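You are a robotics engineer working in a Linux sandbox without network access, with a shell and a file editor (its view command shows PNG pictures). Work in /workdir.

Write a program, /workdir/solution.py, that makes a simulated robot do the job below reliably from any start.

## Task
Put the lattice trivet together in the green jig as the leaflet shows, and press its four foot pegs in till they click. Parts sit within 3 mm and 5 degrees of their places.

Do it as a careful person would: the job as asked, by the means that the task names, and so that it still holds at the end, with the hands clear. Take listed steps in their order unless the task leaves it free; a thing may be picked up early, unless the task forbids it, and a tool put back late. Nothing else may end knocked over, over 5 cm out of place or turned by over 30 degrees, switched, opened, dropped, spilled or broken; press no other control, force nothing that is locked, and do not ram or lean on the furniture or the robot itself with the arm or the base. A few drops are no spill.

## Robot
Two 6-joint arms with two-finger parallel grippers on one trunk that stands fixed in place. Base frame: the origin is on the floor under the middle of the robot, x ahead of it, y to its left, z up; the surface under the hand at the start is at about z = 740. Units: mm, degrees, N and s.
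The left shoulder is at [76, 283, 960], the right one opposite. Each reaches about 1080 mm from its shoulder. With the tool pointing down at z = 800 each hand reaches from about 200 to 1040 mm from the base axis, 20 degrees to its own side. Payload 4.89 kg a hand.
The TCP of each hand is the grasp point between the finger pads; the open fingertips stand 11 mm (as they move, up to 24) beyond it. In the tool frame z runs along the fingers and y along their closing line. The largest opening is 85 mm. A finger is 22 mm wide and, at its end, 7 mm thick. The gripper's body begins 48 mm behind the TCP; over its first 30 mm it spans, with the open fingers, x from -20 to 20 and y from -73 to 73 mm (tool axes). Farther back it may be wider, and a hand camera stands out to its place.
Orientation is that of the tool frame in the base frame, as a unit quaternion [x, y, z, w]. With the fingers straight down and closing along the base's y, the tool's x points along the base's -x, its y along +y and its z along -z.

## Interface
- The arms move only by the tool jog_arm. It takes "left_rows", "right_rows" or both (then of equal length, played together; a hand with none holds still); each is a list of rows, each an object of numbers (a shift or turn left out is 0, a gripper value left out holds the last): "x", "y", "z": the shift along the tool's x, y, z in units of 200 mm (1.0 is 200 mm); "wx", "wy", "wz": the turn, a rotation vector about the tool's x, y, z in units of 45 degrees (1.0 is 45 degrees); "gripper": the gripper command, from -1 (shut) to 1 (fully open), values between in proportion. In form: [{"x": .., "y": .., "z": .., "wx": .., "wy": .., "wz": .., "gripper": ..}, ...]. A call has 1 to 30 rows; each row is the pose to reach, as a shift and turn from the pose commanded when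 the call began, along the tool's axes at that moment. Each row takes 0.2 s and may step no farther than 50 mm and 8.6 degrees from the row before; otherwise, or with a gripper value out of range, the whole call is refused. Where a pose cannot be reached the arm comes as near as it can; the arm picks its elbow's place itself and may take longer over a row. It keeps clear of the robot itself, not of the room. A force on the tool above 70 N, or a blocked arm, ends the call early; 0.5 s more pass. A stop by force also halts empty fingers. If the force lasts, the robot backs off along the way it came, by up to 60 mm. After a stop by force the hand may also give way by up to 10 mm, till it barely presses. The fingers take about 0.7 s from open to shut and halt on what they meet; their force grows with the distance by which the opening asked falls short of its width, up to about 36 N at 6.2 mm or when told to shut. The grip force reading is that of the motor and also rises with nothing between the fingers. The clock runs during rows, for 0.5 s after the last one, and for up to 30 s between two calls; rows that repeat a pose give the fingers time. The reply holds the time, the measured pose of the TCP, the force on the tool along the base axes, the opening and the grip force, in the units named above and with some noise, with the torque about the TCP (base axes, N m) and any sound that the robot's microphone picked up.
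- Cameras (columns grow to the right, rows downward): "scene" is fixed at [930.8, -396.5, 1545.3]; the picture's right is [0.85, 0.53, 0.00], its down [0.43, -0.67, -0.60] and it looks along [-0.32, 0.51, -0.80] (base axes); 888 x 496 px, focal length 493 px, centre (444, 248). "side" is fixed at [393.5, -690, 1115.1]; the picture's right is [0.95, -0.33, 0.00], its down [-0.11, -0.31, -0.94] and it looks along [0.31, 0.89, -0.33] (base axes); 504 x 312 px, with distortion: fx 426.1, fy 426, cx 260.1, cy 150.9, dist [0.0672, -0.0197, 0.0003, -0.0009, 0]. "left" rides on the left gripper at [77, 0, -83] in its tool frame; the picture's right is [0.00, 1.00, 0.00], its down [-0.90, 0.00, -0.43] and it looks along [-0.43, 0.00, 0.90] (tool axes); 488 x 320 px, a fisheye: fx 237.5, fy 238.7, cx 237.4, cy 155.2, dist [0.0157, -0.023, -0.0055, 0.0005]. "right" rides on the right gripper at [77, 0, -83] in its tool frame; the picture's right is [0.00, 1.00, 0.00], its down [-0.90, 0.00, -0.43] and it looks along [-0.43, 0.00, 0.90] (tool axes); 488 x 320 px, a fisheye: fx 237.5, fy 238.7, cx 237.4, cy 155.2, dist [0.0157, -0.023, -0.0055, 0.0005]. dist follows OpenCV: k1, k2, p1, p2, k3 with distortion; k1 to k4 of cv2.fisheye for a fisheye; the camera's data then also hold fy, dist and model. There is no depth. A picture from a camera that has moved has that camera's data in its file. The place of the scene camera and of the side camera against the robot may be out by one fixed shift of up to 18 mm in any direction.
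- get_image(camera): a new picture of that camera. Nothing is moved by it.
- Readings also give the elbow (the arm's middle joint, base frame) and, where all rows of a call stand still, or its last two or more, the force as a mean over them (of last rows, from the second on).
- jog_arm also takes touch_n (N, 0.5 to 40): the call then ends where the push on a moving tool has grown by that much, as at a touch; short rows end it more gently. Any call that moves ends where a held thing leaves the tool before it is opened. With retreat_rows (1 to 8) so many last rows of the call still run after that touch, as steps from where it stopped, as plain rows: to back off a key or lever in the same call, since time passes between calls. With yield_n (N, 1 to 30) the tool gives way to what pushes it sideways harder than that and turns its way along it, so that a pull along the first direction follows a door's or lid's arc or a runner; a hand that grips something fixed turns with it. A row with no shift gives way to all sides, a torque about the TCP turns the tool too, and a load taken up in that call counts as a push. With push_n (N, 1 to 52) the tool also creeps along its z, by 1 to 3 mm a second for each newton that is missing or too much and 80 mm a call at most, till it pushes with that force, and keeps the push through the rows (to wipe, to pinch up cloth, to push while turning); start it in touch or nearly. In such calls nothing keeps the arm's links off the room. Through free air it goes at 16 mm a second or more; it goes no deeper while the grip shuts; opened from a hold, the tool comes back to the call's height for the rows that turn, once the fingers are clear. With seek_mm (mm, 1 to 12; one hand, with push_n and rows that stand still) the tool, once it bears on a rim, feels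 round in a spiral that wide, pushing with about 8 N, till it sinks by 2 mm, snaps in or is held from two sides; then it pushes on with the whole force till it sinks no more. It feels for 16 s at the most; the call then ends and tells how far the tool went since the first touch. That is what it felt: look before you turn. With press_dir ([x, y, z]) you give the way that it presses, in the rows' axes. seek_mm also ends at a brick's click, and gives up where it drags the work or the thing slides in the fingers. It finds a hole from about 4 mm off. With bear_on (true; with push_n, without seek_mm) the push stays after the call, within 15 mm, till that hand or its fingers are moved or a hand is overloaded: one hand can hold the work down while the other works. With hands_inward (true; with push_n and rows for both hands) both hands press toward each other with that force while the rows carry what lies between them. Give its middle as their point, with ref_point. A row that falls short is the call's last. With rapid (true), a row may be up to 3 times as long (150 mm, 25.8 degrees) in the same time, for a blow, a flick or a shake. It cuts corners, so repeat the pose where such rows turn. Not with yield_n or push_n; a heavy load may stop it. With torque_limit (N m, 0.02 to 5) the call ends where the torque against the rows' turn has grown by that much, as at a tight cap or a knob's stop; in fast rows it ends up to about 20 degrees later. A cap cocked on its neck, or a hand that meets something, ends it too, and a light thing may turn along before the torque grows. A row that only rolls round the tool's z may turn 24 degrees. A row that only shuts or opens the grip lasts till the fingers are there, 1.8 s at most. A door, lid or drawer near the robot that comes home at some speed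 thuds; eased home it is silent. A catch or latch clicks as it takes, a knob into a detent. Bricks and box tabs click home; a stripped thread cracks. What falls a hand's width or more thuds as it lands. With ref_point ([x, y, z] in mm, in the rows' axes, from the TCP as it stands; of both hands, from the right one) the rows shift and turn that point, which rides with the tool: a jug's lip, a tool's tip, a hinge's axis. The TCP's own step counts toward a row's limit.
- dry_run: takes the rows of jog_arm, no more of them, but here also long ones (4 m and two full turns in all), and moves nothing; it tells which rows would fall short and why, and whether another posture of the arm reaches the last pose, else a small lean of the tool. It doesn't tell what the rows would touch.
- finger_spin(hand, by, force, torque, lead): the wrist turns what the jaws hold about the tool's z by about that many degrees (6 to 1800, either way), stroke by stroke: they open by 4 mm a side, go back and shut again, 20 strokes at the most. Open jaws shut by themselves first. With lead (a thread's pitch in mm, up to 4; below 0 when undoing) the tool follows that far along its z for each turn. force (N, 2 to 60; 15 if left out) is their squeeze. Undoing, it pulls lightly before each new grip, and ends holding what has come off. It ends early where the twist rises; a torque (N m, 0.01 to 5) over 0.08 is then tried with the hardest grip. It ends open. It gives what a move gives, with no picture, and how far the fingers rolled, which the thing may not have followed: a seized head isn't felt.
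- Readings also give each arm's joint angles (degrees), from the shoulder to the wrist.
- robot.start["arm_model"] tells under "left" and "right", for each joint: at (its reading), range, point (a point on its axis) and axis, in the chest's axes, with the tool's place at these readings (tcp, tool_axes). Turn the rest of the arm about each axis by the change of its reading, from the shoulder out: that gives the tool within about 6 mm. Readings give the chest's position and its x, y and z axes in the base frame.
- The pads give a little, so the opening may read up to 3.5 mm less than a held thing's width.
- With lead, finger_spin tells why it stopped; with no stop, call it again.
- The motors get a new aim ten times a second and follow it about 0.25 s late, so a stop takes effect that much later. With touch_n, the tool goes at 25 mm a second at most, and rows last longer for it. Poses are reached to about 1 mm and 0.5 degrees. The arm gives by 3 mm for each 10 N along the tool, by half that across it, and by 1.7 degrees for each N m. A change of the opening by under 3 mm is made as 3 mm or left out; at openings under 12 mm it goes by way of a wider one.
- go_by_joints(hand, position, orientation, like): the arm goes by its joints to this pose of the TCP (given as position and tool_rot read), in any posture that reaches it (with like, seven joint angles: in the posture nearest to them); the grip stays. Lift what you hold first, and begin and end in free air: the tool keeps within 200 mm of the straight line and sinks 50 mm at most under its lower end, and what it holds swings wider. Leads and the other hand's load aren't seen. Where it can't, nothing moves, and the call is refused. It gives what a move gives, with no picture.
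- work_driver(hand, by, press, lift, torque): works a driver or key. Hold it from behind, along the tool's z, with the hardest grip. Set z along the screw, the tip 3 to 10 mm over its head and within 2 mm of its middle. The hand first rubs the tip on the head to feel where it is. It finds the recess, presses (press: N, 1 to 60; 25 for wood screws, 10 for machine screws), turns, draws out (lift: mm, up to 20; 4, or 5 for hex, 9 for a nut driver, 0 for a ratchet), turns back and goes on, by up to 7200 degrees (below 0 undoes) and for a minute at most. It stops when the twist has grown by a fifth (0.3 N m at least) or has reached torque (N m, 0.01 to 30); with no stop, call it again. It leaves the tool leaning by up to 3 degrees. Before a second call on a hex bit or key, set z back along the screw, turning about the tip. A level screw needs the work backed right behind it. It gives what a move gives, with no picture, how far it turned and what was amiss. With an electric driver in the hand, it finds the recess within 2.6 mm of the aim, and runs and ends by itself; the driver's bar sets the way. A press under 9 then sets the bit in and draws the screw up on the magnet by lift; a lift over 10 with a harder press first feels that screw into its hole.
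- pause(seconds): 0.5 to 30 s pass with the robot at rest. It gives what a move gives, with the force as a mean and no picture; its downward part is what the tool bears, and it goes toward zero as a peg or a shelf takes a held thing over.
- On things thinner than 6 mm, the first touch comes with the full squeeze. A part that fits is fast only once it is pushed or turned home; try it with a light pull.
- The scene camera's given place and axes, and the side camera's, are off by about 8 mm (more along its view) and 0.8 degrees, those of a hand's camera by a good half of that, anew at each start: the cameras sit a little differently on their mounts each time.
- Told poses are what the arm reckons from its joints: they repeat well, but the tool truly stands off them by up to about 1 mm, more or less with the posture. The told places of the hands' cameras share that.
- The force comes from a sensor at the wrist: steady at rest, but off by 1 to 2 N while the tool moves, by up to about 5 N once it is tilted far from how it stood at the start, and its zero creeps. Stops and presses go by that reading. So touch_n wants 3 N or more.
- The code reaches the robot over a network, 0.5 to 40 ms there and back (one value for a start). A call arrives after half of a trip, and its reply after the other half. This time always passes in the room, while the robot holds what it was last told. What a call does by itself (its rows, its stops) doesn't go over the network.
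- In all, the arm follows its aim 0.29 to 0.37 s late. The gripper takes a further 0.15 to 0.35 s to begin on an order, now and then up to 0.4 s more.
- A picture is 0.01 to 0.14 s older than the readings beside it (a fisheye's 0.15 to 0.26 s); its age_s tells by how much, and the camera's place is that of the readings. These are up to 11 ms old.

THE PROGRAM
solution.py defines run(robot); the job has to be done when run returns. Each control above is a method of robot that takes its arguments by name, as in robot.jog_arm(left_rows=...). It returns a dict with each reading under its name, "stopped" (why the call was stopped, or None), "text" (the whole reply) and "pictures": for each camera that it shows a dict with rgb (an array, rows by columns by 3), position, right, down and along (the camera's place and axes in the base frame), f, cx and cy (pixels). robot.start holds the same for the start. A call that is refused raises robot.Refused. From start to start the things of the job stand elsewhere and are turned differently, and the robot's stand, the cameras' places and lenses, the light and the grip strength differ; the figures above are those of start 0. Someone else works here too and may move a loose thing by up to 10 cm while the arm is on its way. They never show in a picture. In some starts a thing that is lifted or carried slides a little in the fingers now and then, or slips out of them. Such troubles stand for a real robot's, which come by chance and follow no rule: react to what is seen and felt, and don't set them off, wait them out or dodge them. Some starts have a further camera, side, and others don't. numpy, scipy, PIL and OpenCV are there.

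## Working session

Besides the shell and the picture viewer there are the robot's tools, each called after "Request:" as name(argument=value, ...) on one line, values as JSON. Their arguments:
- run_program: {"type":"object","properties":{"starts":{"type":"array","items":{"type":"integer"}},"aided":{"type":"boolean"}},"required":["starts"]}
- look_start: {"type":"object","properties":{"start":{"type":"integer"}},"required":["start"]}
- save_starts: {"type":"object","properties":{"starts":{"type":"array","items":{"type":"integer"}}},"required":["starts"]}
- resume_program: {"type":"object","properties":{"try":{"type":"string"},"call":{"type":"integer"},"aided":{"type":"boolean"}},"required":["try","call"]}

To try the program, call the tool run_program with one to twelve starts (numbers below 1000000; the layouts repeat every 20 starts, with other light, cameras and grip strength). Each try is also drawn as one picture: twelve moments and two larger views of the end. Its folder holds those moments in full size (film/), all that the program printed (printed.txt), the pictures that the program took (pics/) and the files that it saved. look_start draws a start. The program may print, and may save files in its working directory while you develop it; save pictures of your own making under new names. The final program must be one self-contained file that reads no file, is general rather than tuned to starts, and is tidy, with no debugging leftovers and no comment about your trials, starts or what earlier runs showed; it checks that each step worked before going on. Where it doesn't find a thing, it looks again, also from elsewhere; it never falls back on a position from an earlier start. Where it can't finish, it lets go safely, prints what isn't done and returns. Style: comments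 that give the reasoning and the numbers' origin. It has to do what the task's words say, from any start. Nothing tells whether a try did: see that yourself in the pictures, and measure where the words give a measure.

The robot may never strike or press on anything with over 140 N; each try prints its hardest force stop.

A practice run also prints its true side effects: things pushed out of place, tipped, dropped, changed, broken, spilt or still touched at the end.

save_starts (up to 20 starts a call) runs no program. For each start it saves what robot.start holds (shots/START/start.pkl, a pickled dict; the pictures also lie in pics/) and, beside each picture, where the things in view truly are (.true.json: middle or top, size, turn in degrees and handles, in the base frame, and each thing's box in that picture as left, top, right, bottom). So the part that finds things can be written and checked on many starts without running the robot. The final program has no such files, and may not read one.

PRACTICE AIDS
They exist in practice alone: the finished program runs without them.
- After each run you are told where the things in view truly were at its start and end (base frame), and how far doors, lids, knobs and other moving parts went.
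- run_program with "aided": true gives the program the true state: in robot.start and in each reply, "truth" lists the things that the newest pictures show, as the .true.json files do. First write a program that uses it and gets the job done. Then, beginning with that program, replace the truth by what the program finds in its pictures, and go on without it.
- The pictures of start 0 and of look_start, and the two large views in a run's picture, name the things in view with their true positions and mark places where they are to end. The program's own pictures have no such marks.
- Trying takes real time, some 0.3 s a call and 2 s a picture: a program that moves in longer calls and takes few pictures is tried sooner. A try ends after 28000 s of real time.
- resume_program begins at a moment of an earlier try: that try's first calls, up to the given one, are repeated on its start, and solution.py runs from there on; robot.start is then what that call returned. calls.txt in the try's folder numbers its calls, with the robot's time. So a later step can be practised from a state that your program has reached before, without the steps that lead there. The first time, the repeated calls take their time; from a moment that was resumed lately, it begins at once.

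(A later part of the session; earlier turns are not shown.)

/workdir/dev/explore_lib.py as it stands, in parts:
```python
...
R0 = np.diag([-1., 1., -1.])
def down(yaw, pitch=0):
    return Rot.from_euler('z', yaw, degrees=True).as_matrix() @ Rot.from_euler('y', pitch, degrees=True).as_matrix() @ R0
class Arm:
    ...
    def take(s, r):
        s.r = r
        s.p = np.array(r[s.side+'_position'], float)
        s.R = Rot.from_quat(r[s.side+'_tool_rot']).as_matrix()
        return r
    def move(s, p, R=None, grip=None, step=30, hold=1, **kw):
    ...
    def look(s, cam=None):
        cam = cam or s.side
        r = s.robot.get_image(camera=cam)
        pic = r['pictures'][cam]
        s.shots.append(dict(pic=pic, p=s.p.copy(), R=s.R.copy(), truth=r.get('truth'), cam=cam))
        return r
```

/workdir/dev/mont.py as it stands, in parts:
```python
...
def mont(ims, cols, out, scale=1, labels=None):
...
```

View /tmp/a.png

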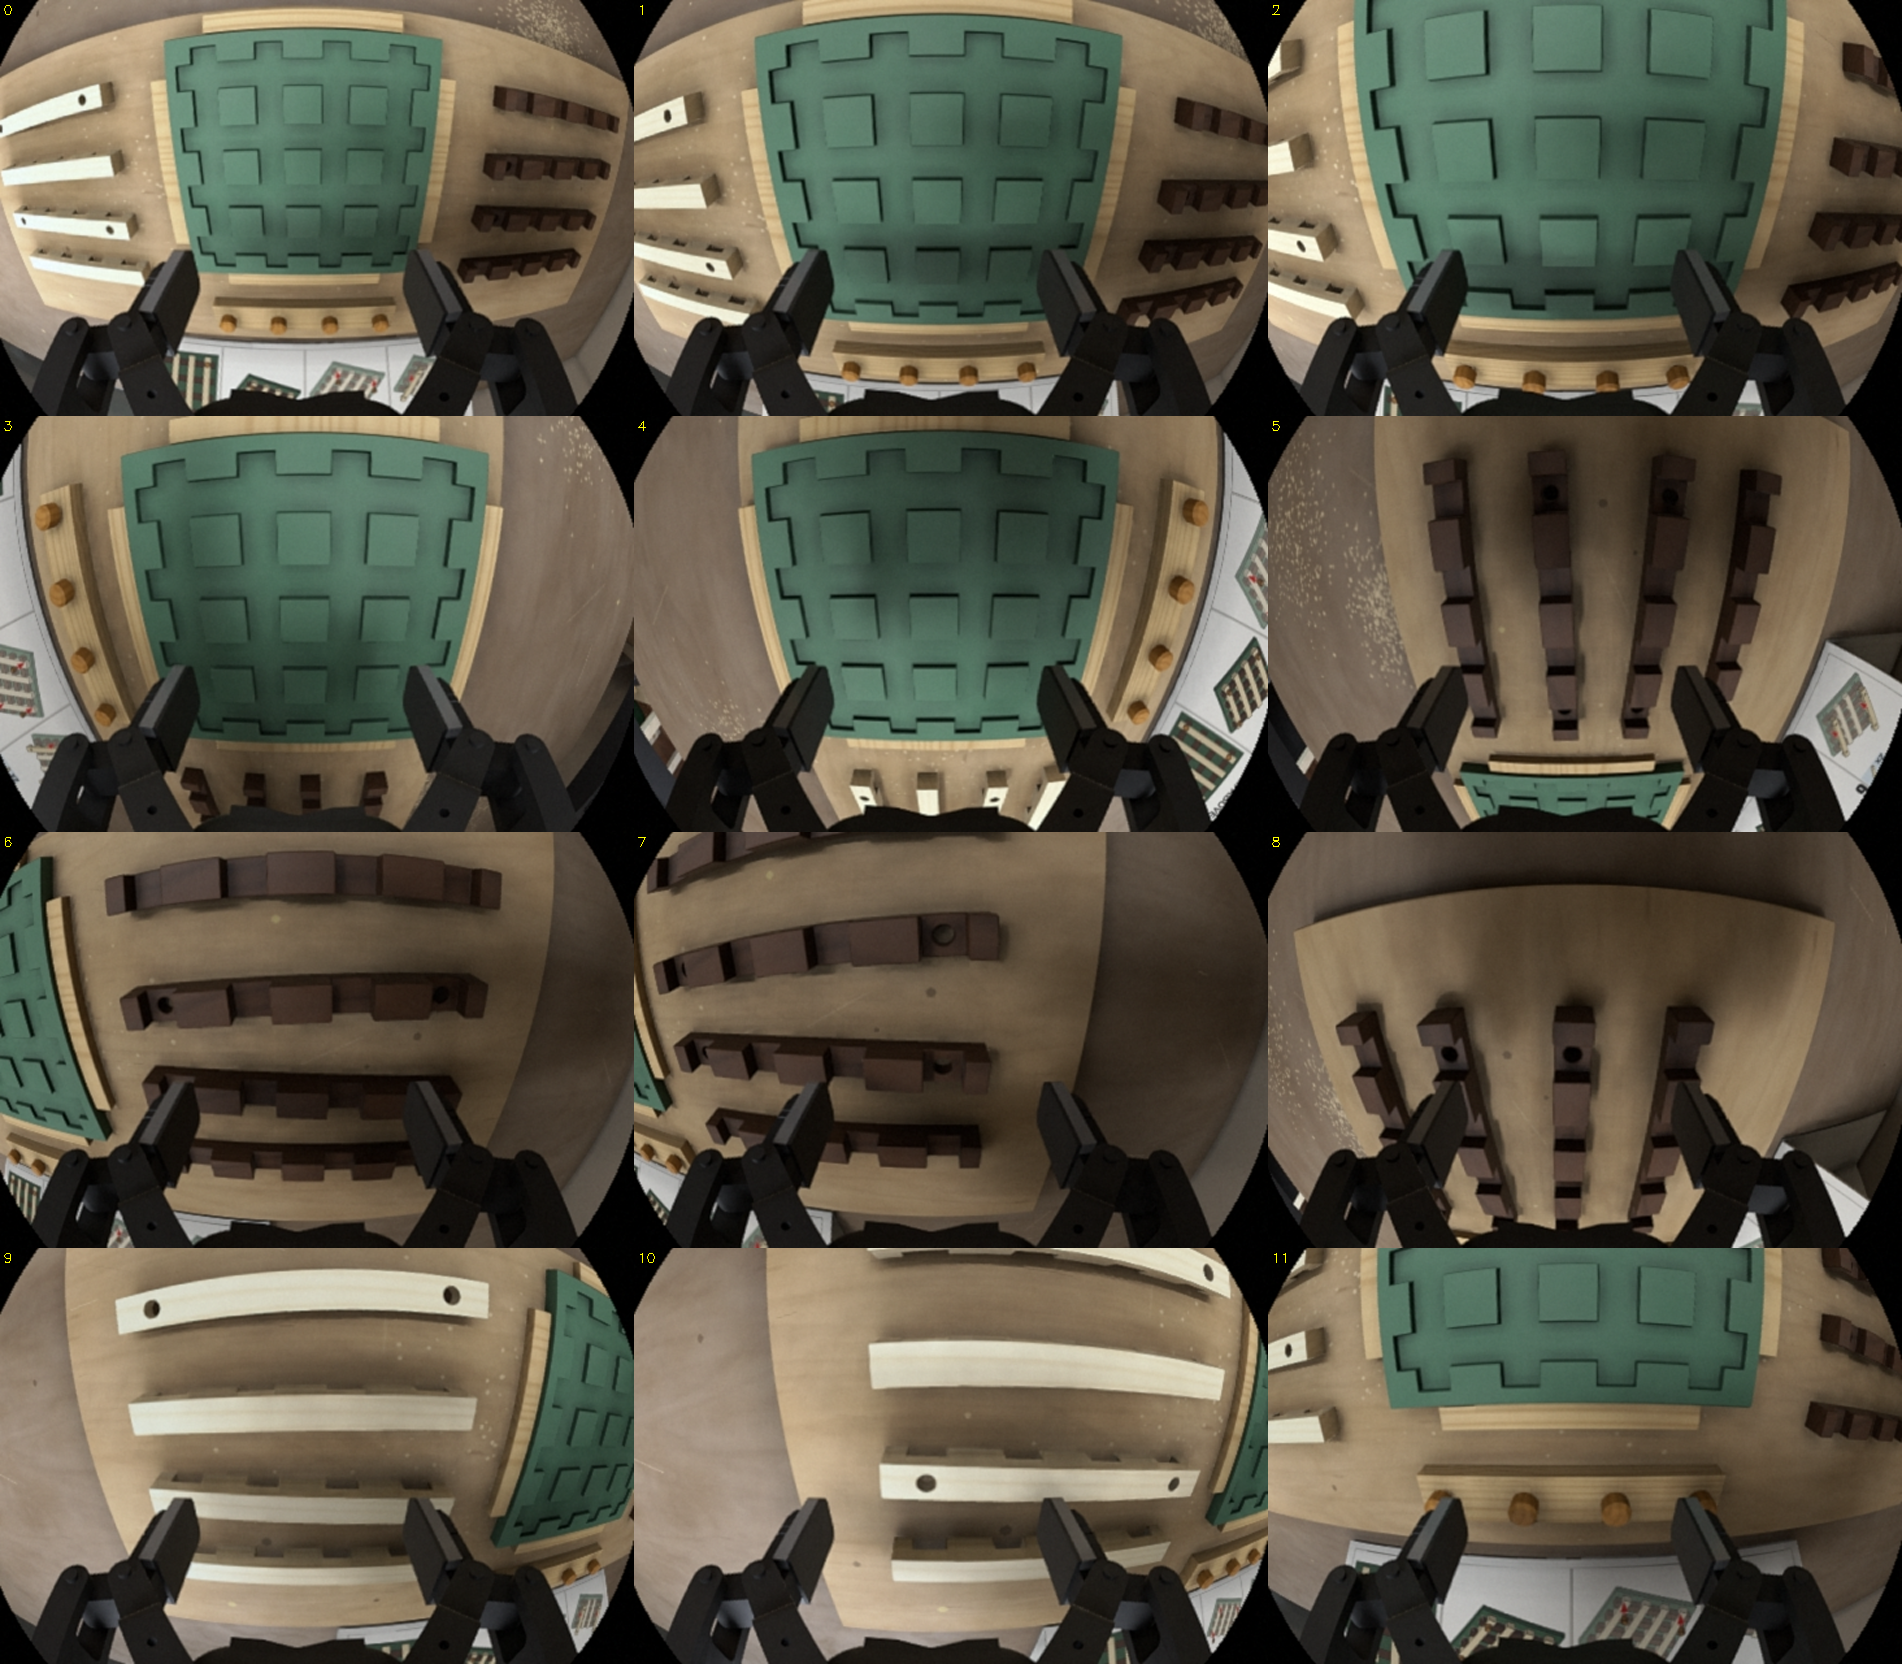

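View /tmp/b.png

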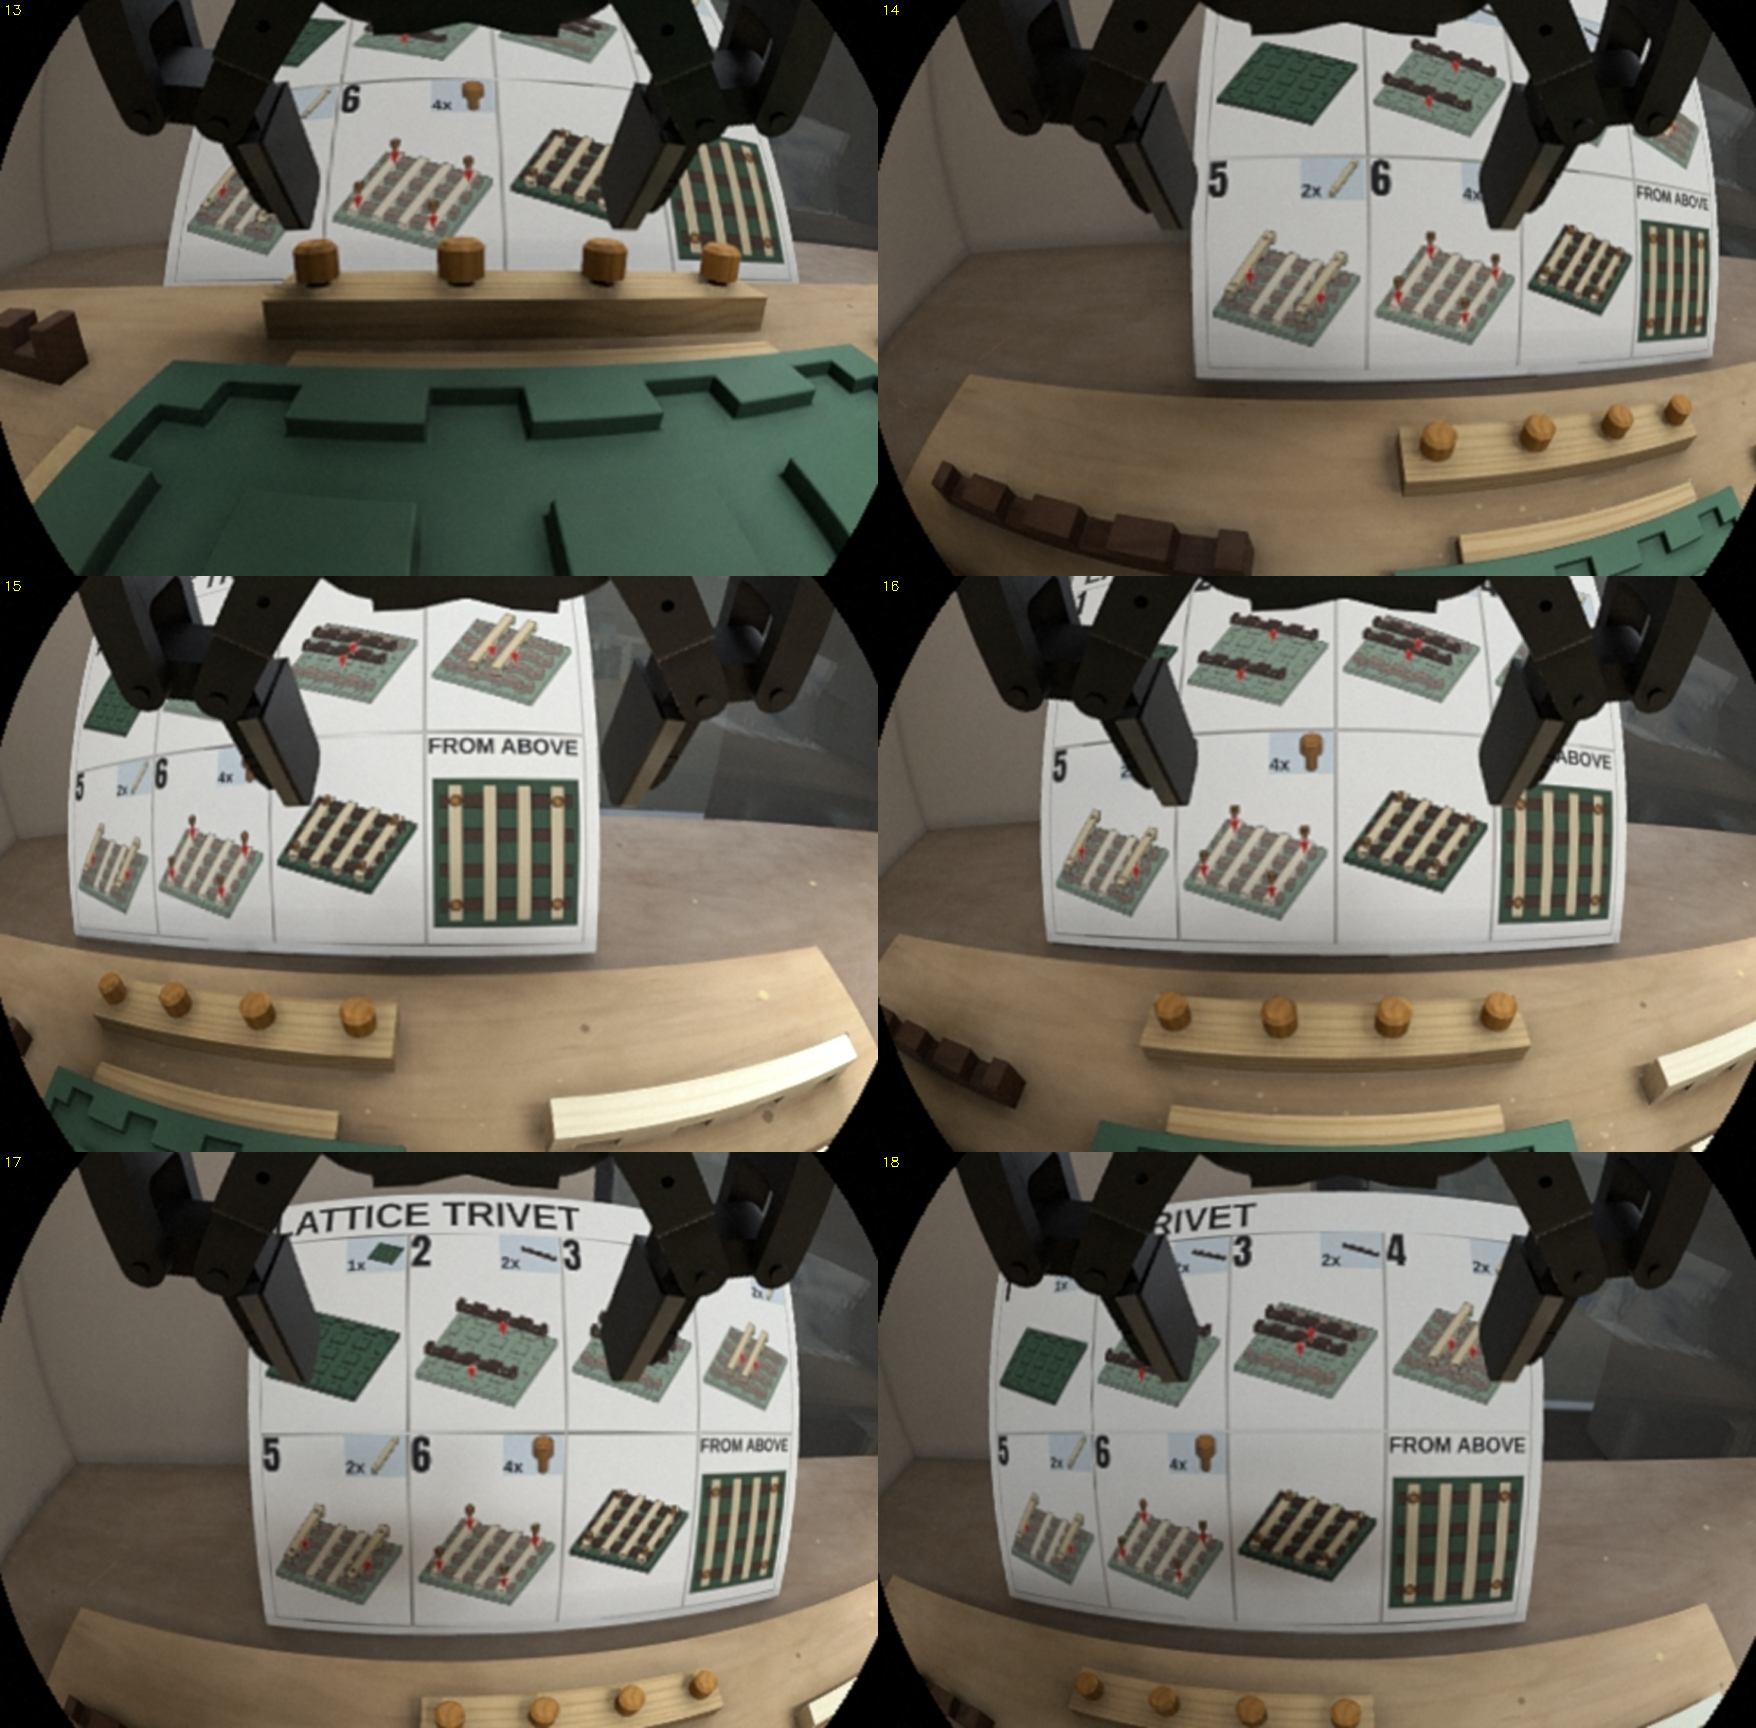

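```bash
cd /workdir/dev; cat > cam0.py <<'EOF'
import numpy as np, cv2
from scipy.spatial.transform import Rotation as Rot
def camRt(pic, corr=np.zeros(6)):
    R=np.array([pic['right'],pic['down'],pic['along']],float).T
    u,_,vt=np.linalg.svd(R); R=u@vt
    return R@Rot.from_rotvec(corr[3:],degrees=True).as_matrix(), np.array(pic['position'])+R@corr[:3]
def project(pic,P,corr=np.zeros(6)):
    R,t=camRt(pic,corr); q=(np.asarray(P,float)-t)@R
    r=np.hypot(q[...,0],q[...,1]); th=np.arctan2(r,q[...,2]); k=pic['dist']; t2=th*th
    d=th*(1+t2*(k[0]+t2*(k[1]+t2*(k[2]+t2*k[3]))))/np.maximum(r,1e-9)
    return np.stack([pic['f']*d*q[...,0]+pic['cx'],pic['fy']*d*q[...,1]+pic['cy']],-1)
def rect(pic,c,half,z,res=0.25,corr=np.zeros(6)):
    a=np.arange(-half[0],half[0]+1e-6,res); b=np.arange(-half[1],half[1]+1e-6,res)
    X,Y=np.meshgrid(a,b,indexing='ij')
    uv=project(pic,np.stack([X+c[0],Y+c[1],X*0+z],-1),corr).astype(np.float32)
    return cv2.remap(pic['rgb'],uv[...,0],uv[...,1],cv2.INTER_CUBIC)
EOF
python3 -c "
import pickle; from mont import *; from cam0 import *
S=pickle.load(open('../runs/002_start0/shots.pkl','rb'))
for s in S[:5]:
    R,t=camRt(s['pic']); print(s['R'].T@(t-s['p']), np.round(s['R'].T@R,4).ravel())
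ims=[]
for i in (1,2,3,4):
    im=rect(S[i]['pic'],(653,70),(110,110),772)
    for k in range(-100,101,10):
        cv2.line(im,(440+k*4,435),(440+k*4,445),(255,0,0),1);cv2.line(im,(435,440+k*4),(445,440+k*4),(255,0,0),1)
    ims.append(im)
mont(ims,2,'/tmp/a.png',1)
"
```

```text
[ 7.77664447e+01  6.64446671e-02 -8.31446671e+01] [ 1.000e-03 -9.026e-01 -4.304e-01  1.000e+00  1.000e-03  3.000e-04
  1.000e-04 -4.304e-01  9.026e-01]
[ 77.63424246   0.10272737 -82.95754242] [ 1.200e-03 -9.028e-01 -4.301e-01  1.000e+00  1.100e-03  6.000e-04
 -0.000e+00 -4.301e-01  9.028e-01]
[ 77.73138034  -0.13430983 -82.69017155] [ 1.100e-03 -9.022e-01 -4.314e-01  1.000e+00  1.300e-03 -1.000e-04
  6.000e-04 -4.314e-01  9.022e-01]
[ 76.76906204   1.047963   -83.02109905] [ 1.000e-03 -9.028e-01 -4.300e-01  1.000e+00  1.100e-03  1.000e-04
  4.000e-04 -4.300e-01  9.028e-01]
[ 77.05005544  -0.70782785 -82.92646102] [ 4.000e-04 -9.024e-01 -4.309e-01  1.000e+00  2.000e-04  6.000e-04
 -5.000e-04 -4.309e-01  9.024e-01]
```

View /tmp/a.png

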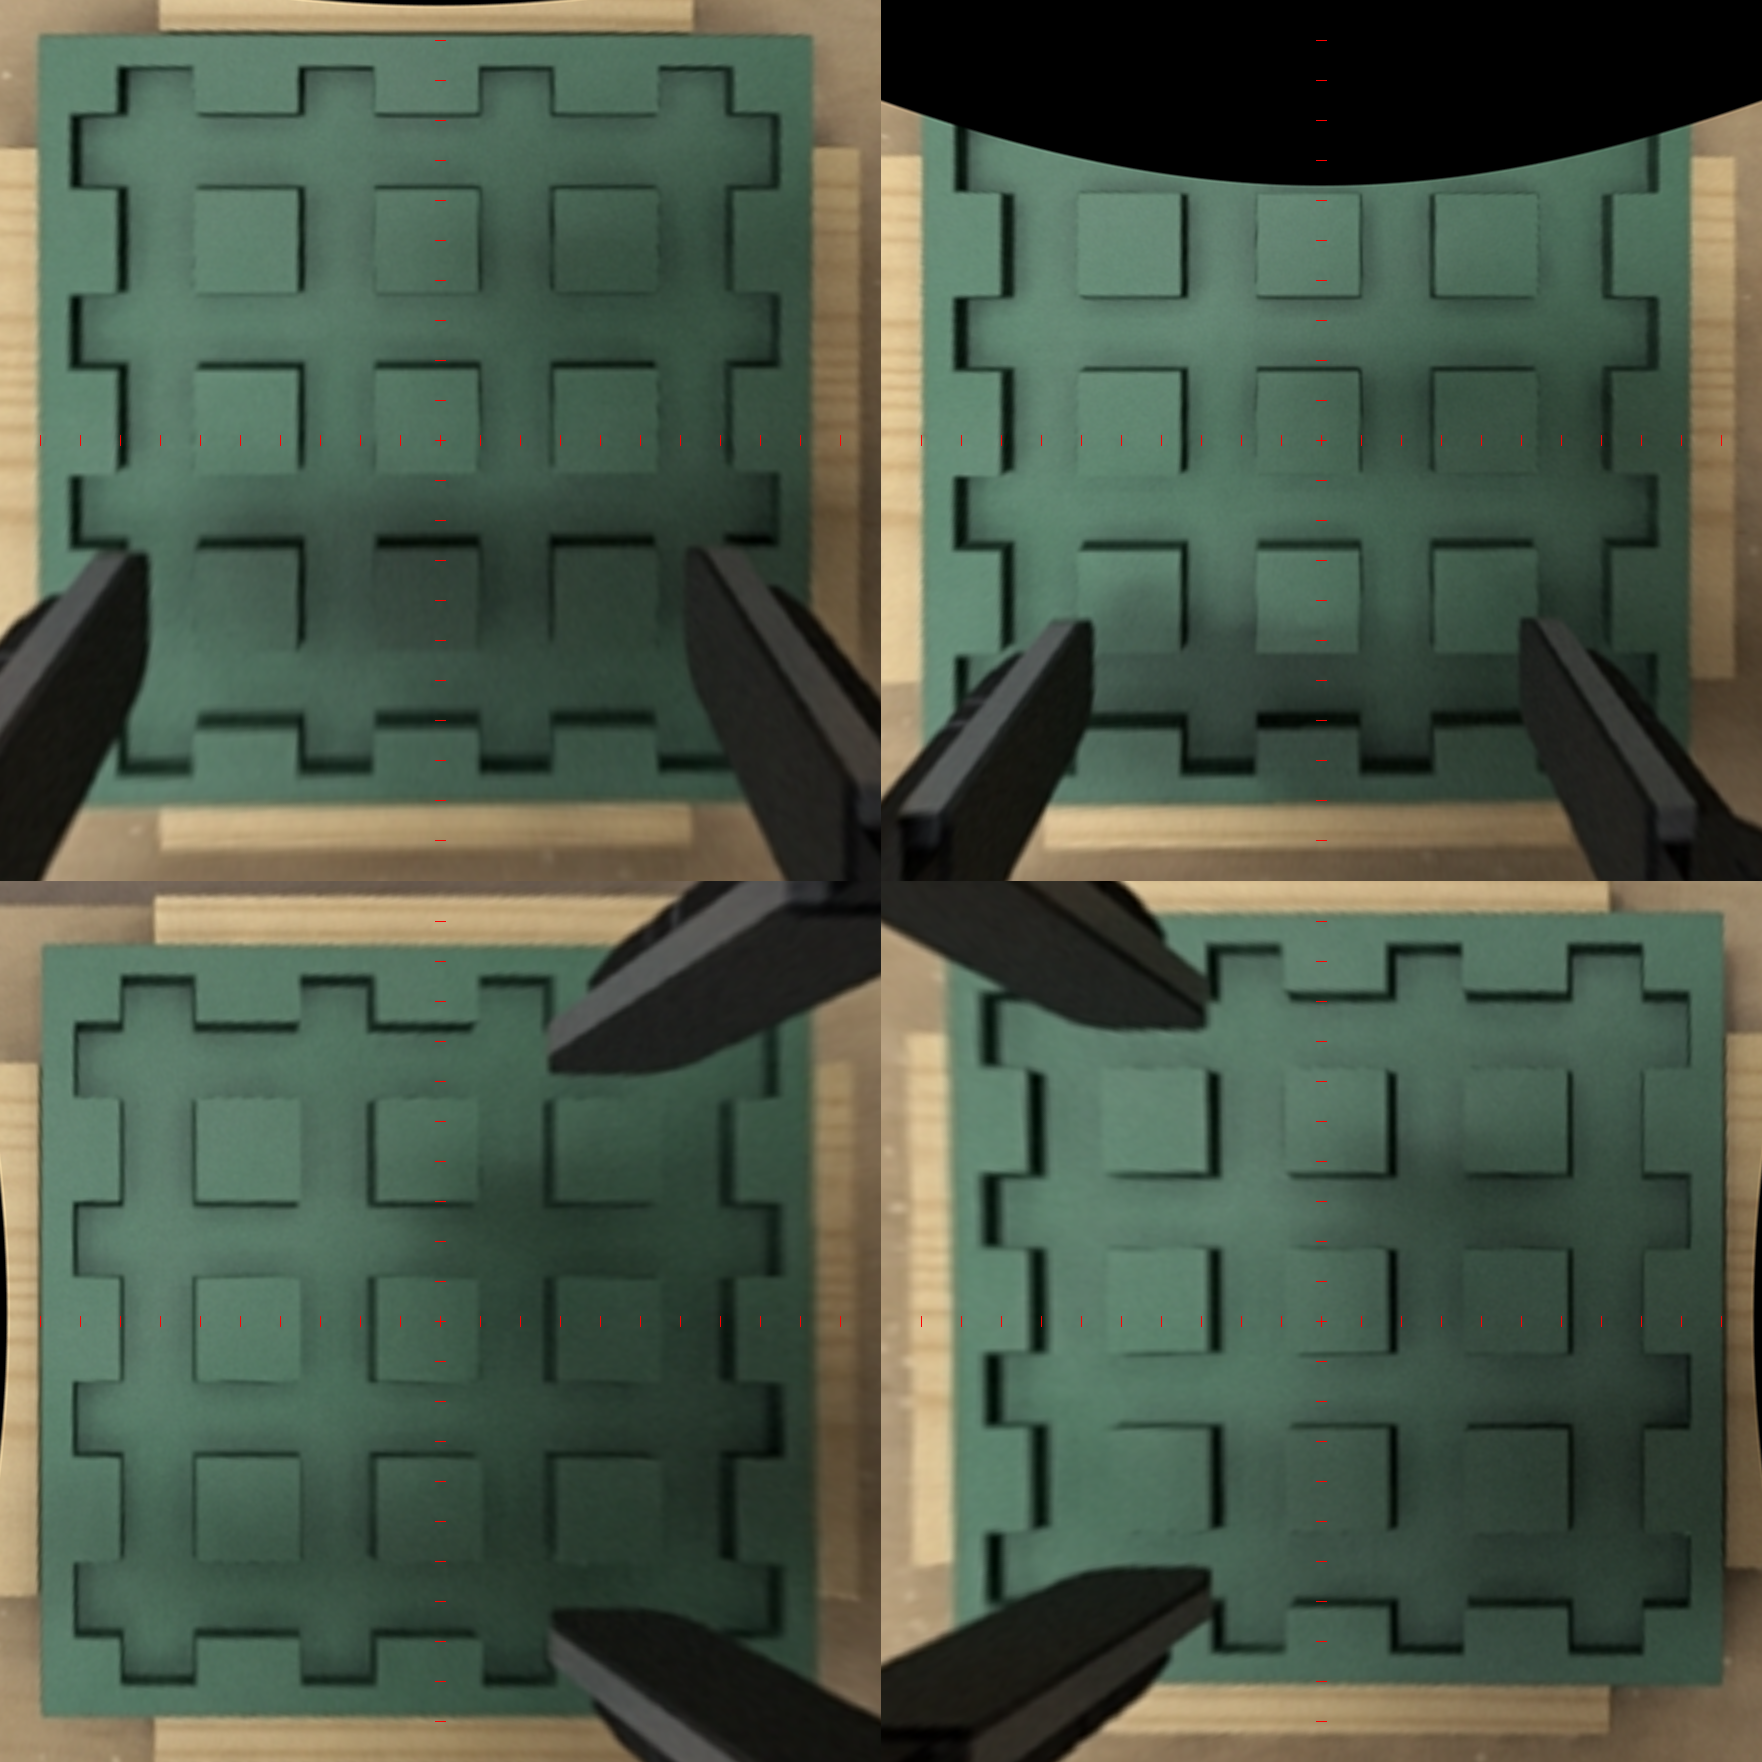

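```bash
cd /workdir; cat dev/explore_lib.py > solution.py; cat >> solution.py <<'EOF'
def run(robot):
    np.set_printoptions(precision=2, suppress=True, linewidth=200)
    L, Rr = Arm(robot,'left'), Arm(robot,'right')
    def show(tag, r):
        L.take(r)
        print(tag, r['time'], L.p, Rot.from_matrix(L.R@R0.T).as_rotvec(degrees=True), r['left_contact_force'], r['left_moment'], r['left_finger_gap'], r['left_gripper_force'], r['stopped'])
    def jog(rows, **kw):
        return robot.jog_arm(left_rows=rows, **kw)
    Rr.move([500,-400,1000], down(0))
    J = np.array([653,70,0.])
    show('mv', L.move(J+[0,0,850], down(0), hold=0))
    for i in range(6): show('pause', robot.pause(seconds=0.5))
    for i in range(3): show('zero', jog([{'x':0}]))
    for i in range(6): show('x-.2', jog([{'x':0.001}]))
    for i in range(6): show('x+.2', jog([{'x':-0.001}]))
    for i in range(4): show('y+.2', jog([{'y':0.001}]))
    for i in range(4): show('wz.1', jog([{'wz':0.1/45}]))
    for i in range(3): show('z', jog([{'z':0.025}]))
    for g in (0.5,0,-0.2,-0.4,-0.6,-1):
        show(('g',g), jog([{'gripper':g}])); show('pause', robot.pause(seconds=0.5)); L.look()
    for g in (-1,-0.58,-0.4):
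        show('mv', L.move(J+[0,0,805], down(0), grip=g, hold=3))
        r=L.move(J+[0,0,785], down(0), step=1, touch_n=4); show(('touch',g), r); print(r['text'][:200].replace('\n',' | '))
        show('pause', robot.pause(seconds=0.5))
        show('zero', jog([{'x':0}]))
    show('up', L.move(J+[0,0,830], down(0), grip=0))
    # a drilled walnut slat
    show('mv', L.move([646,315,830], down(-88)))
    show('mv', L.move([646,315,788], down(-88))); L.look()
    r=jog([{'gripper':-1}]); show('shut', r); print(r['text'][:100]); L.look()
    show('mv', L.move([646,315,830], down(-88))); L.look()
    show('mv', L.move(J+[-69,0,830], down(-90))); L.look()
    show('mv', L.move(J+[-69,0,805], down(-90),hold=3)); L.look()
    show('mv', L.move(J+[-69,0,805], down(-90),hold=3)); L.look()
    r=L.move(J+[-69,0,790], down(-90), step=1, touch_n=4); show('touch', r);  L.look()
    show('pause', robot.pause(seconds=0.5))
    print([t for t in r['truth'] if 'drilled walnut' in t['name'] or 'jig' in t['name']])
    show('open', jog([{'gripper':-0.3}]))
    show('up', L.move(L.p+[0,0,40])); L.look()
    show('mv', L.move([808,145,840], down(0), grip=-0.2)); L.look()
    show('mv', L.move([808,145,800], down(0))); L.look()
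    show('shut', jog([{'gripper':-1}])); L.look()
    show('mv', L.move([808,145,840], down(0))); L.look()
    show('mv', L.move(J+[0,0,840], down(0))); L.look()
    show('mv', L.move(J+[-69,69,825], down(0))); L.look()
    Rr.move([600,-120,840], Rot.from_euler('z',90,degrees=True).as_matrix()@down(0,-55), grip=1); Rr.look()
    Rr.move([590,20,830], Rot.from_euler('z',90,degrees=True).as_matrix()@down(0,-55), grip=1); Rr.look()
    L.look('side'); L.look('scene')
    pickle.dump(L.shots+Rr.shots, open('shots.pkl','wb'))
EOF
```

```text
(no output)
```

Request:
run_program(starts=[0], aided=true)

```text
start 0: the program ran to its end; ended at 110 s after 102 calls; force stops 0; side effects: tv peg0 is still touched; picture: runs/003_start0/film.png
truly, at the start (base frame, mm): drilled walnut slat middle [646.0, 315.0, 769.0], turned -88.0 degrees; drilled maple slat middle [702.0, -175.0, 769.0], turned -92.0 degrees; plain walnut slat middle [590.0, 315.0, 769.0], turned -89.0 degrees; plain maple slat middle [758.0, -175.0, 769.0], turned -91.0 degrees; plain walnut slat middle [758.0, 315.0, 769.0], turned -91.0 degrees; plain maple slat middle [646.0, -175.0, 769.0], turned -89.0 degrees; drilled walnut slat middle [702.0, 315.0, 769.0], turned -92.0 degrees; drilled maple slat middle [590.0, -175.0, 769.0], turned -88.0 degrees; foot peg middle [808.0, 145.0, 774.0], turned -90.0 degrees; foot peg middle [808.0, 95.0, 774.0], turned -90.0 degrees; foot peg middle [808.0, 45.0, 774.0], turned -90.0 degrees; foot peg middle [808.0, -5.0, 774.0], turned -90.0 degrees; trivet jig middle [653.0, 70.0, 766.0], turned -90.0 degrees; trivet kit board middle [695.0, 70.0, 757.0], turned -90.0 degrees
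truly, at the end (base frame, mm): drilled walnut slat middle [583.0, 71.0, 777.0], turned -90.0 degrees; drilled maple slat middle [702.0, -175.0, 769.0], turned -92.0 degrees; plain walnut slat middle [590.0, 315.0, 769.0], turned -89.0 degrees; plain maple slat middle [758.0, -175.0, 769.0], turned -91.0 degrees; plain walnut slat middle [758.0, 315.0, 769.0], turned -91.0 degrees; plain maple slat middle [646.0, -175.0, 769.0], turned -89.0 degrees; drilled walnut slat middle [702.0, 315.0, 769.0], turned -92.0 degrees; drilled maple slat middle [590.0, -175.0, 769.0], turned -88.0 degrees; foot peg middle [584.0, 138.0, 799.0], turned -90.0 degrees; foot peg middle [808.0, 95.0, 774.0], turned -90.0 degrees; foot peg middle [808.0, 45.0, 774.0], turned -90.0 degrees; foot peg middle [808.0, -5.0, 774.0], turned -90.0 degrees; trivet jig middle [652.0, 70.0, 766.0], turned -90.0 degrees; trivet kit board middle [695.0, 70.0, 757.0], turned -90.0 degrees; trivet leaflet middle [980.0, 70.0, 873.0], turned -90.0 degrees
 ] [ 0.34  0.   -0.11] [0.0, -0.4, -0.6] [0.06, -0.01, -0.01] 42.9 0.0 None
mv 75.9 [644.5 314.6 829. ] [ -0.51  -0.13 -87.89] [0.1, -0.5, 0.2] [0.07, 0.0, 0.0] 42.9 0.0 None
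mv 77.2 [646.3 315.5 788.4] [  0.25   0.25 -87.89] [0.0, -0.7, 0.6] [0.1, -0.01, 0.01] 42.9 0.0 None
shut 79.5 [646.3 315.5 788.3] [  0.25   0.25 -87.73] [0.2, -0.6, 0.7] [0.11, 0.02, 0.02] 18.0 36.1 None
time: 79.5
left_position: [646.3, 315.5, 788.3]
left_tool_rot: [0.693, 0.721, 0.002, -0.002]
left_co
mv 80.9 [645.1 315.  830. ] [  0.13  -0.13 -88.22] [0.1, 0.1, -1.1] [-0.03, 0.0, -0.01] 18.0 35.8 None
mv 83.7 [584.8  69.8 830.2] [  0.13  -0.13 -89.84] [0.3, 0.4, 0.0] [-0.05, 0.05, 0.0] 18.0 36.1 None
mv 85.2 [583.9  69.9 805. ] [ -0.    -0.   -90.32] [-0.4, 0.0, 0.2] [0.0, -0.05, 0.0] 18.0 35.8 None
mv 86.8 [583.9  69.9 804.9] [  0.     0.   -89.84] [-0.3, 0.1, 0.1] [-0.02, -0.04, 0.0] 18.0 36.3 None
touch 89.2 [584.2  69.9 800.1] [  0.     0.   -89.68] [0.1, -0.1, 0.9] [0.03, 0.0, 0.02] 18.0 35.6 stopped in row 9 (left hand): the force on the tool changed by as much as was asked; the commanded pose now lies on the row's line, as far along as the tool got
pause 90.3 [584.2  69.9 800.1] [  0.     0.   -89.84] [0.4, 0.1, 0.9] [0.02, 0.03, 0.02] 18.0 35.7 None
[{'name': 'drilled walnut slat', 'centre': [585.0, 69.0, 781.0], 'size': [180.0, 18.0, 20.0], 'yaw': -90.0, 'tilt': 1, 'foot_top_z': [770.0, 792.0]}, {'name': 'drilled walnut slat', 'centre': [702.0, 315.0, 769.0], 'size': [180.0, 18.0, 20.0], 'yaw': -92.0, 'tilt': 0, 'foot_top_z': [759.0, 779.0]}, {'name': 'trivet jig', 'centre': [653.0, 70.0, 766.0], 'size': [198.0, 198.0, 13.0], 'yaw': -90.0, 'tilt': 0, 'foot_top_z': [759.0, 772.0]}]
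open 91.8 [584.2  69.9 800.1] [  0.     0.   -89.84] [0.2, -0.3, 0.8] [0.05, 0.02, 0.0] 29.9 0.1 None
up 93.2 [584.5  69.8 839.9] [  0.     0.   -89.84] [-0.1, -0.1, -0.4] [0.01, -0.02, -0.01] 29.9 0.0 None
mv 96.5 [807.9 145.3 838.8] [ 0.11  0.34 -0.11] [0.5, -0.5, -0.1] [0.06, 0.07, 0.01] 33.9 0.1 None
mv 97.9 [808.1 145.4 800.2] [-0.34  0.   -0.11] [-0.2, 0.0, 0.6] [0.0, -0.02, 0.01] 33.9 0.0 None
shut 99.3 [808.2 145.4 800.3] [-0.34  0.   -0.11] [0.1, 0.0, 1.0] [0.0, 0.01, 0.01] 15.9 36.2 None
mv 100.7 [807.4 144.8 840. ] [ 0.46 -0.23  0.46] [0.0, 0.0, -0.8] [0.01, -0.01, -0.01] 15.9 35.9 None
mv 102.8 [652.9  70.3 840.4] [-0.11  0.23 -0.23] [0.4, 0.4, -0.4] [-0.06, 0.06, -0.01] 15.9 35.8 None
mv 104.6 [584.1 138.8 825. ] [-0.11  0.23 -0.23] [0.2, 0.2, 0.3] [-0.03, 0.02, 0.0] 15.9 35.5 None
```

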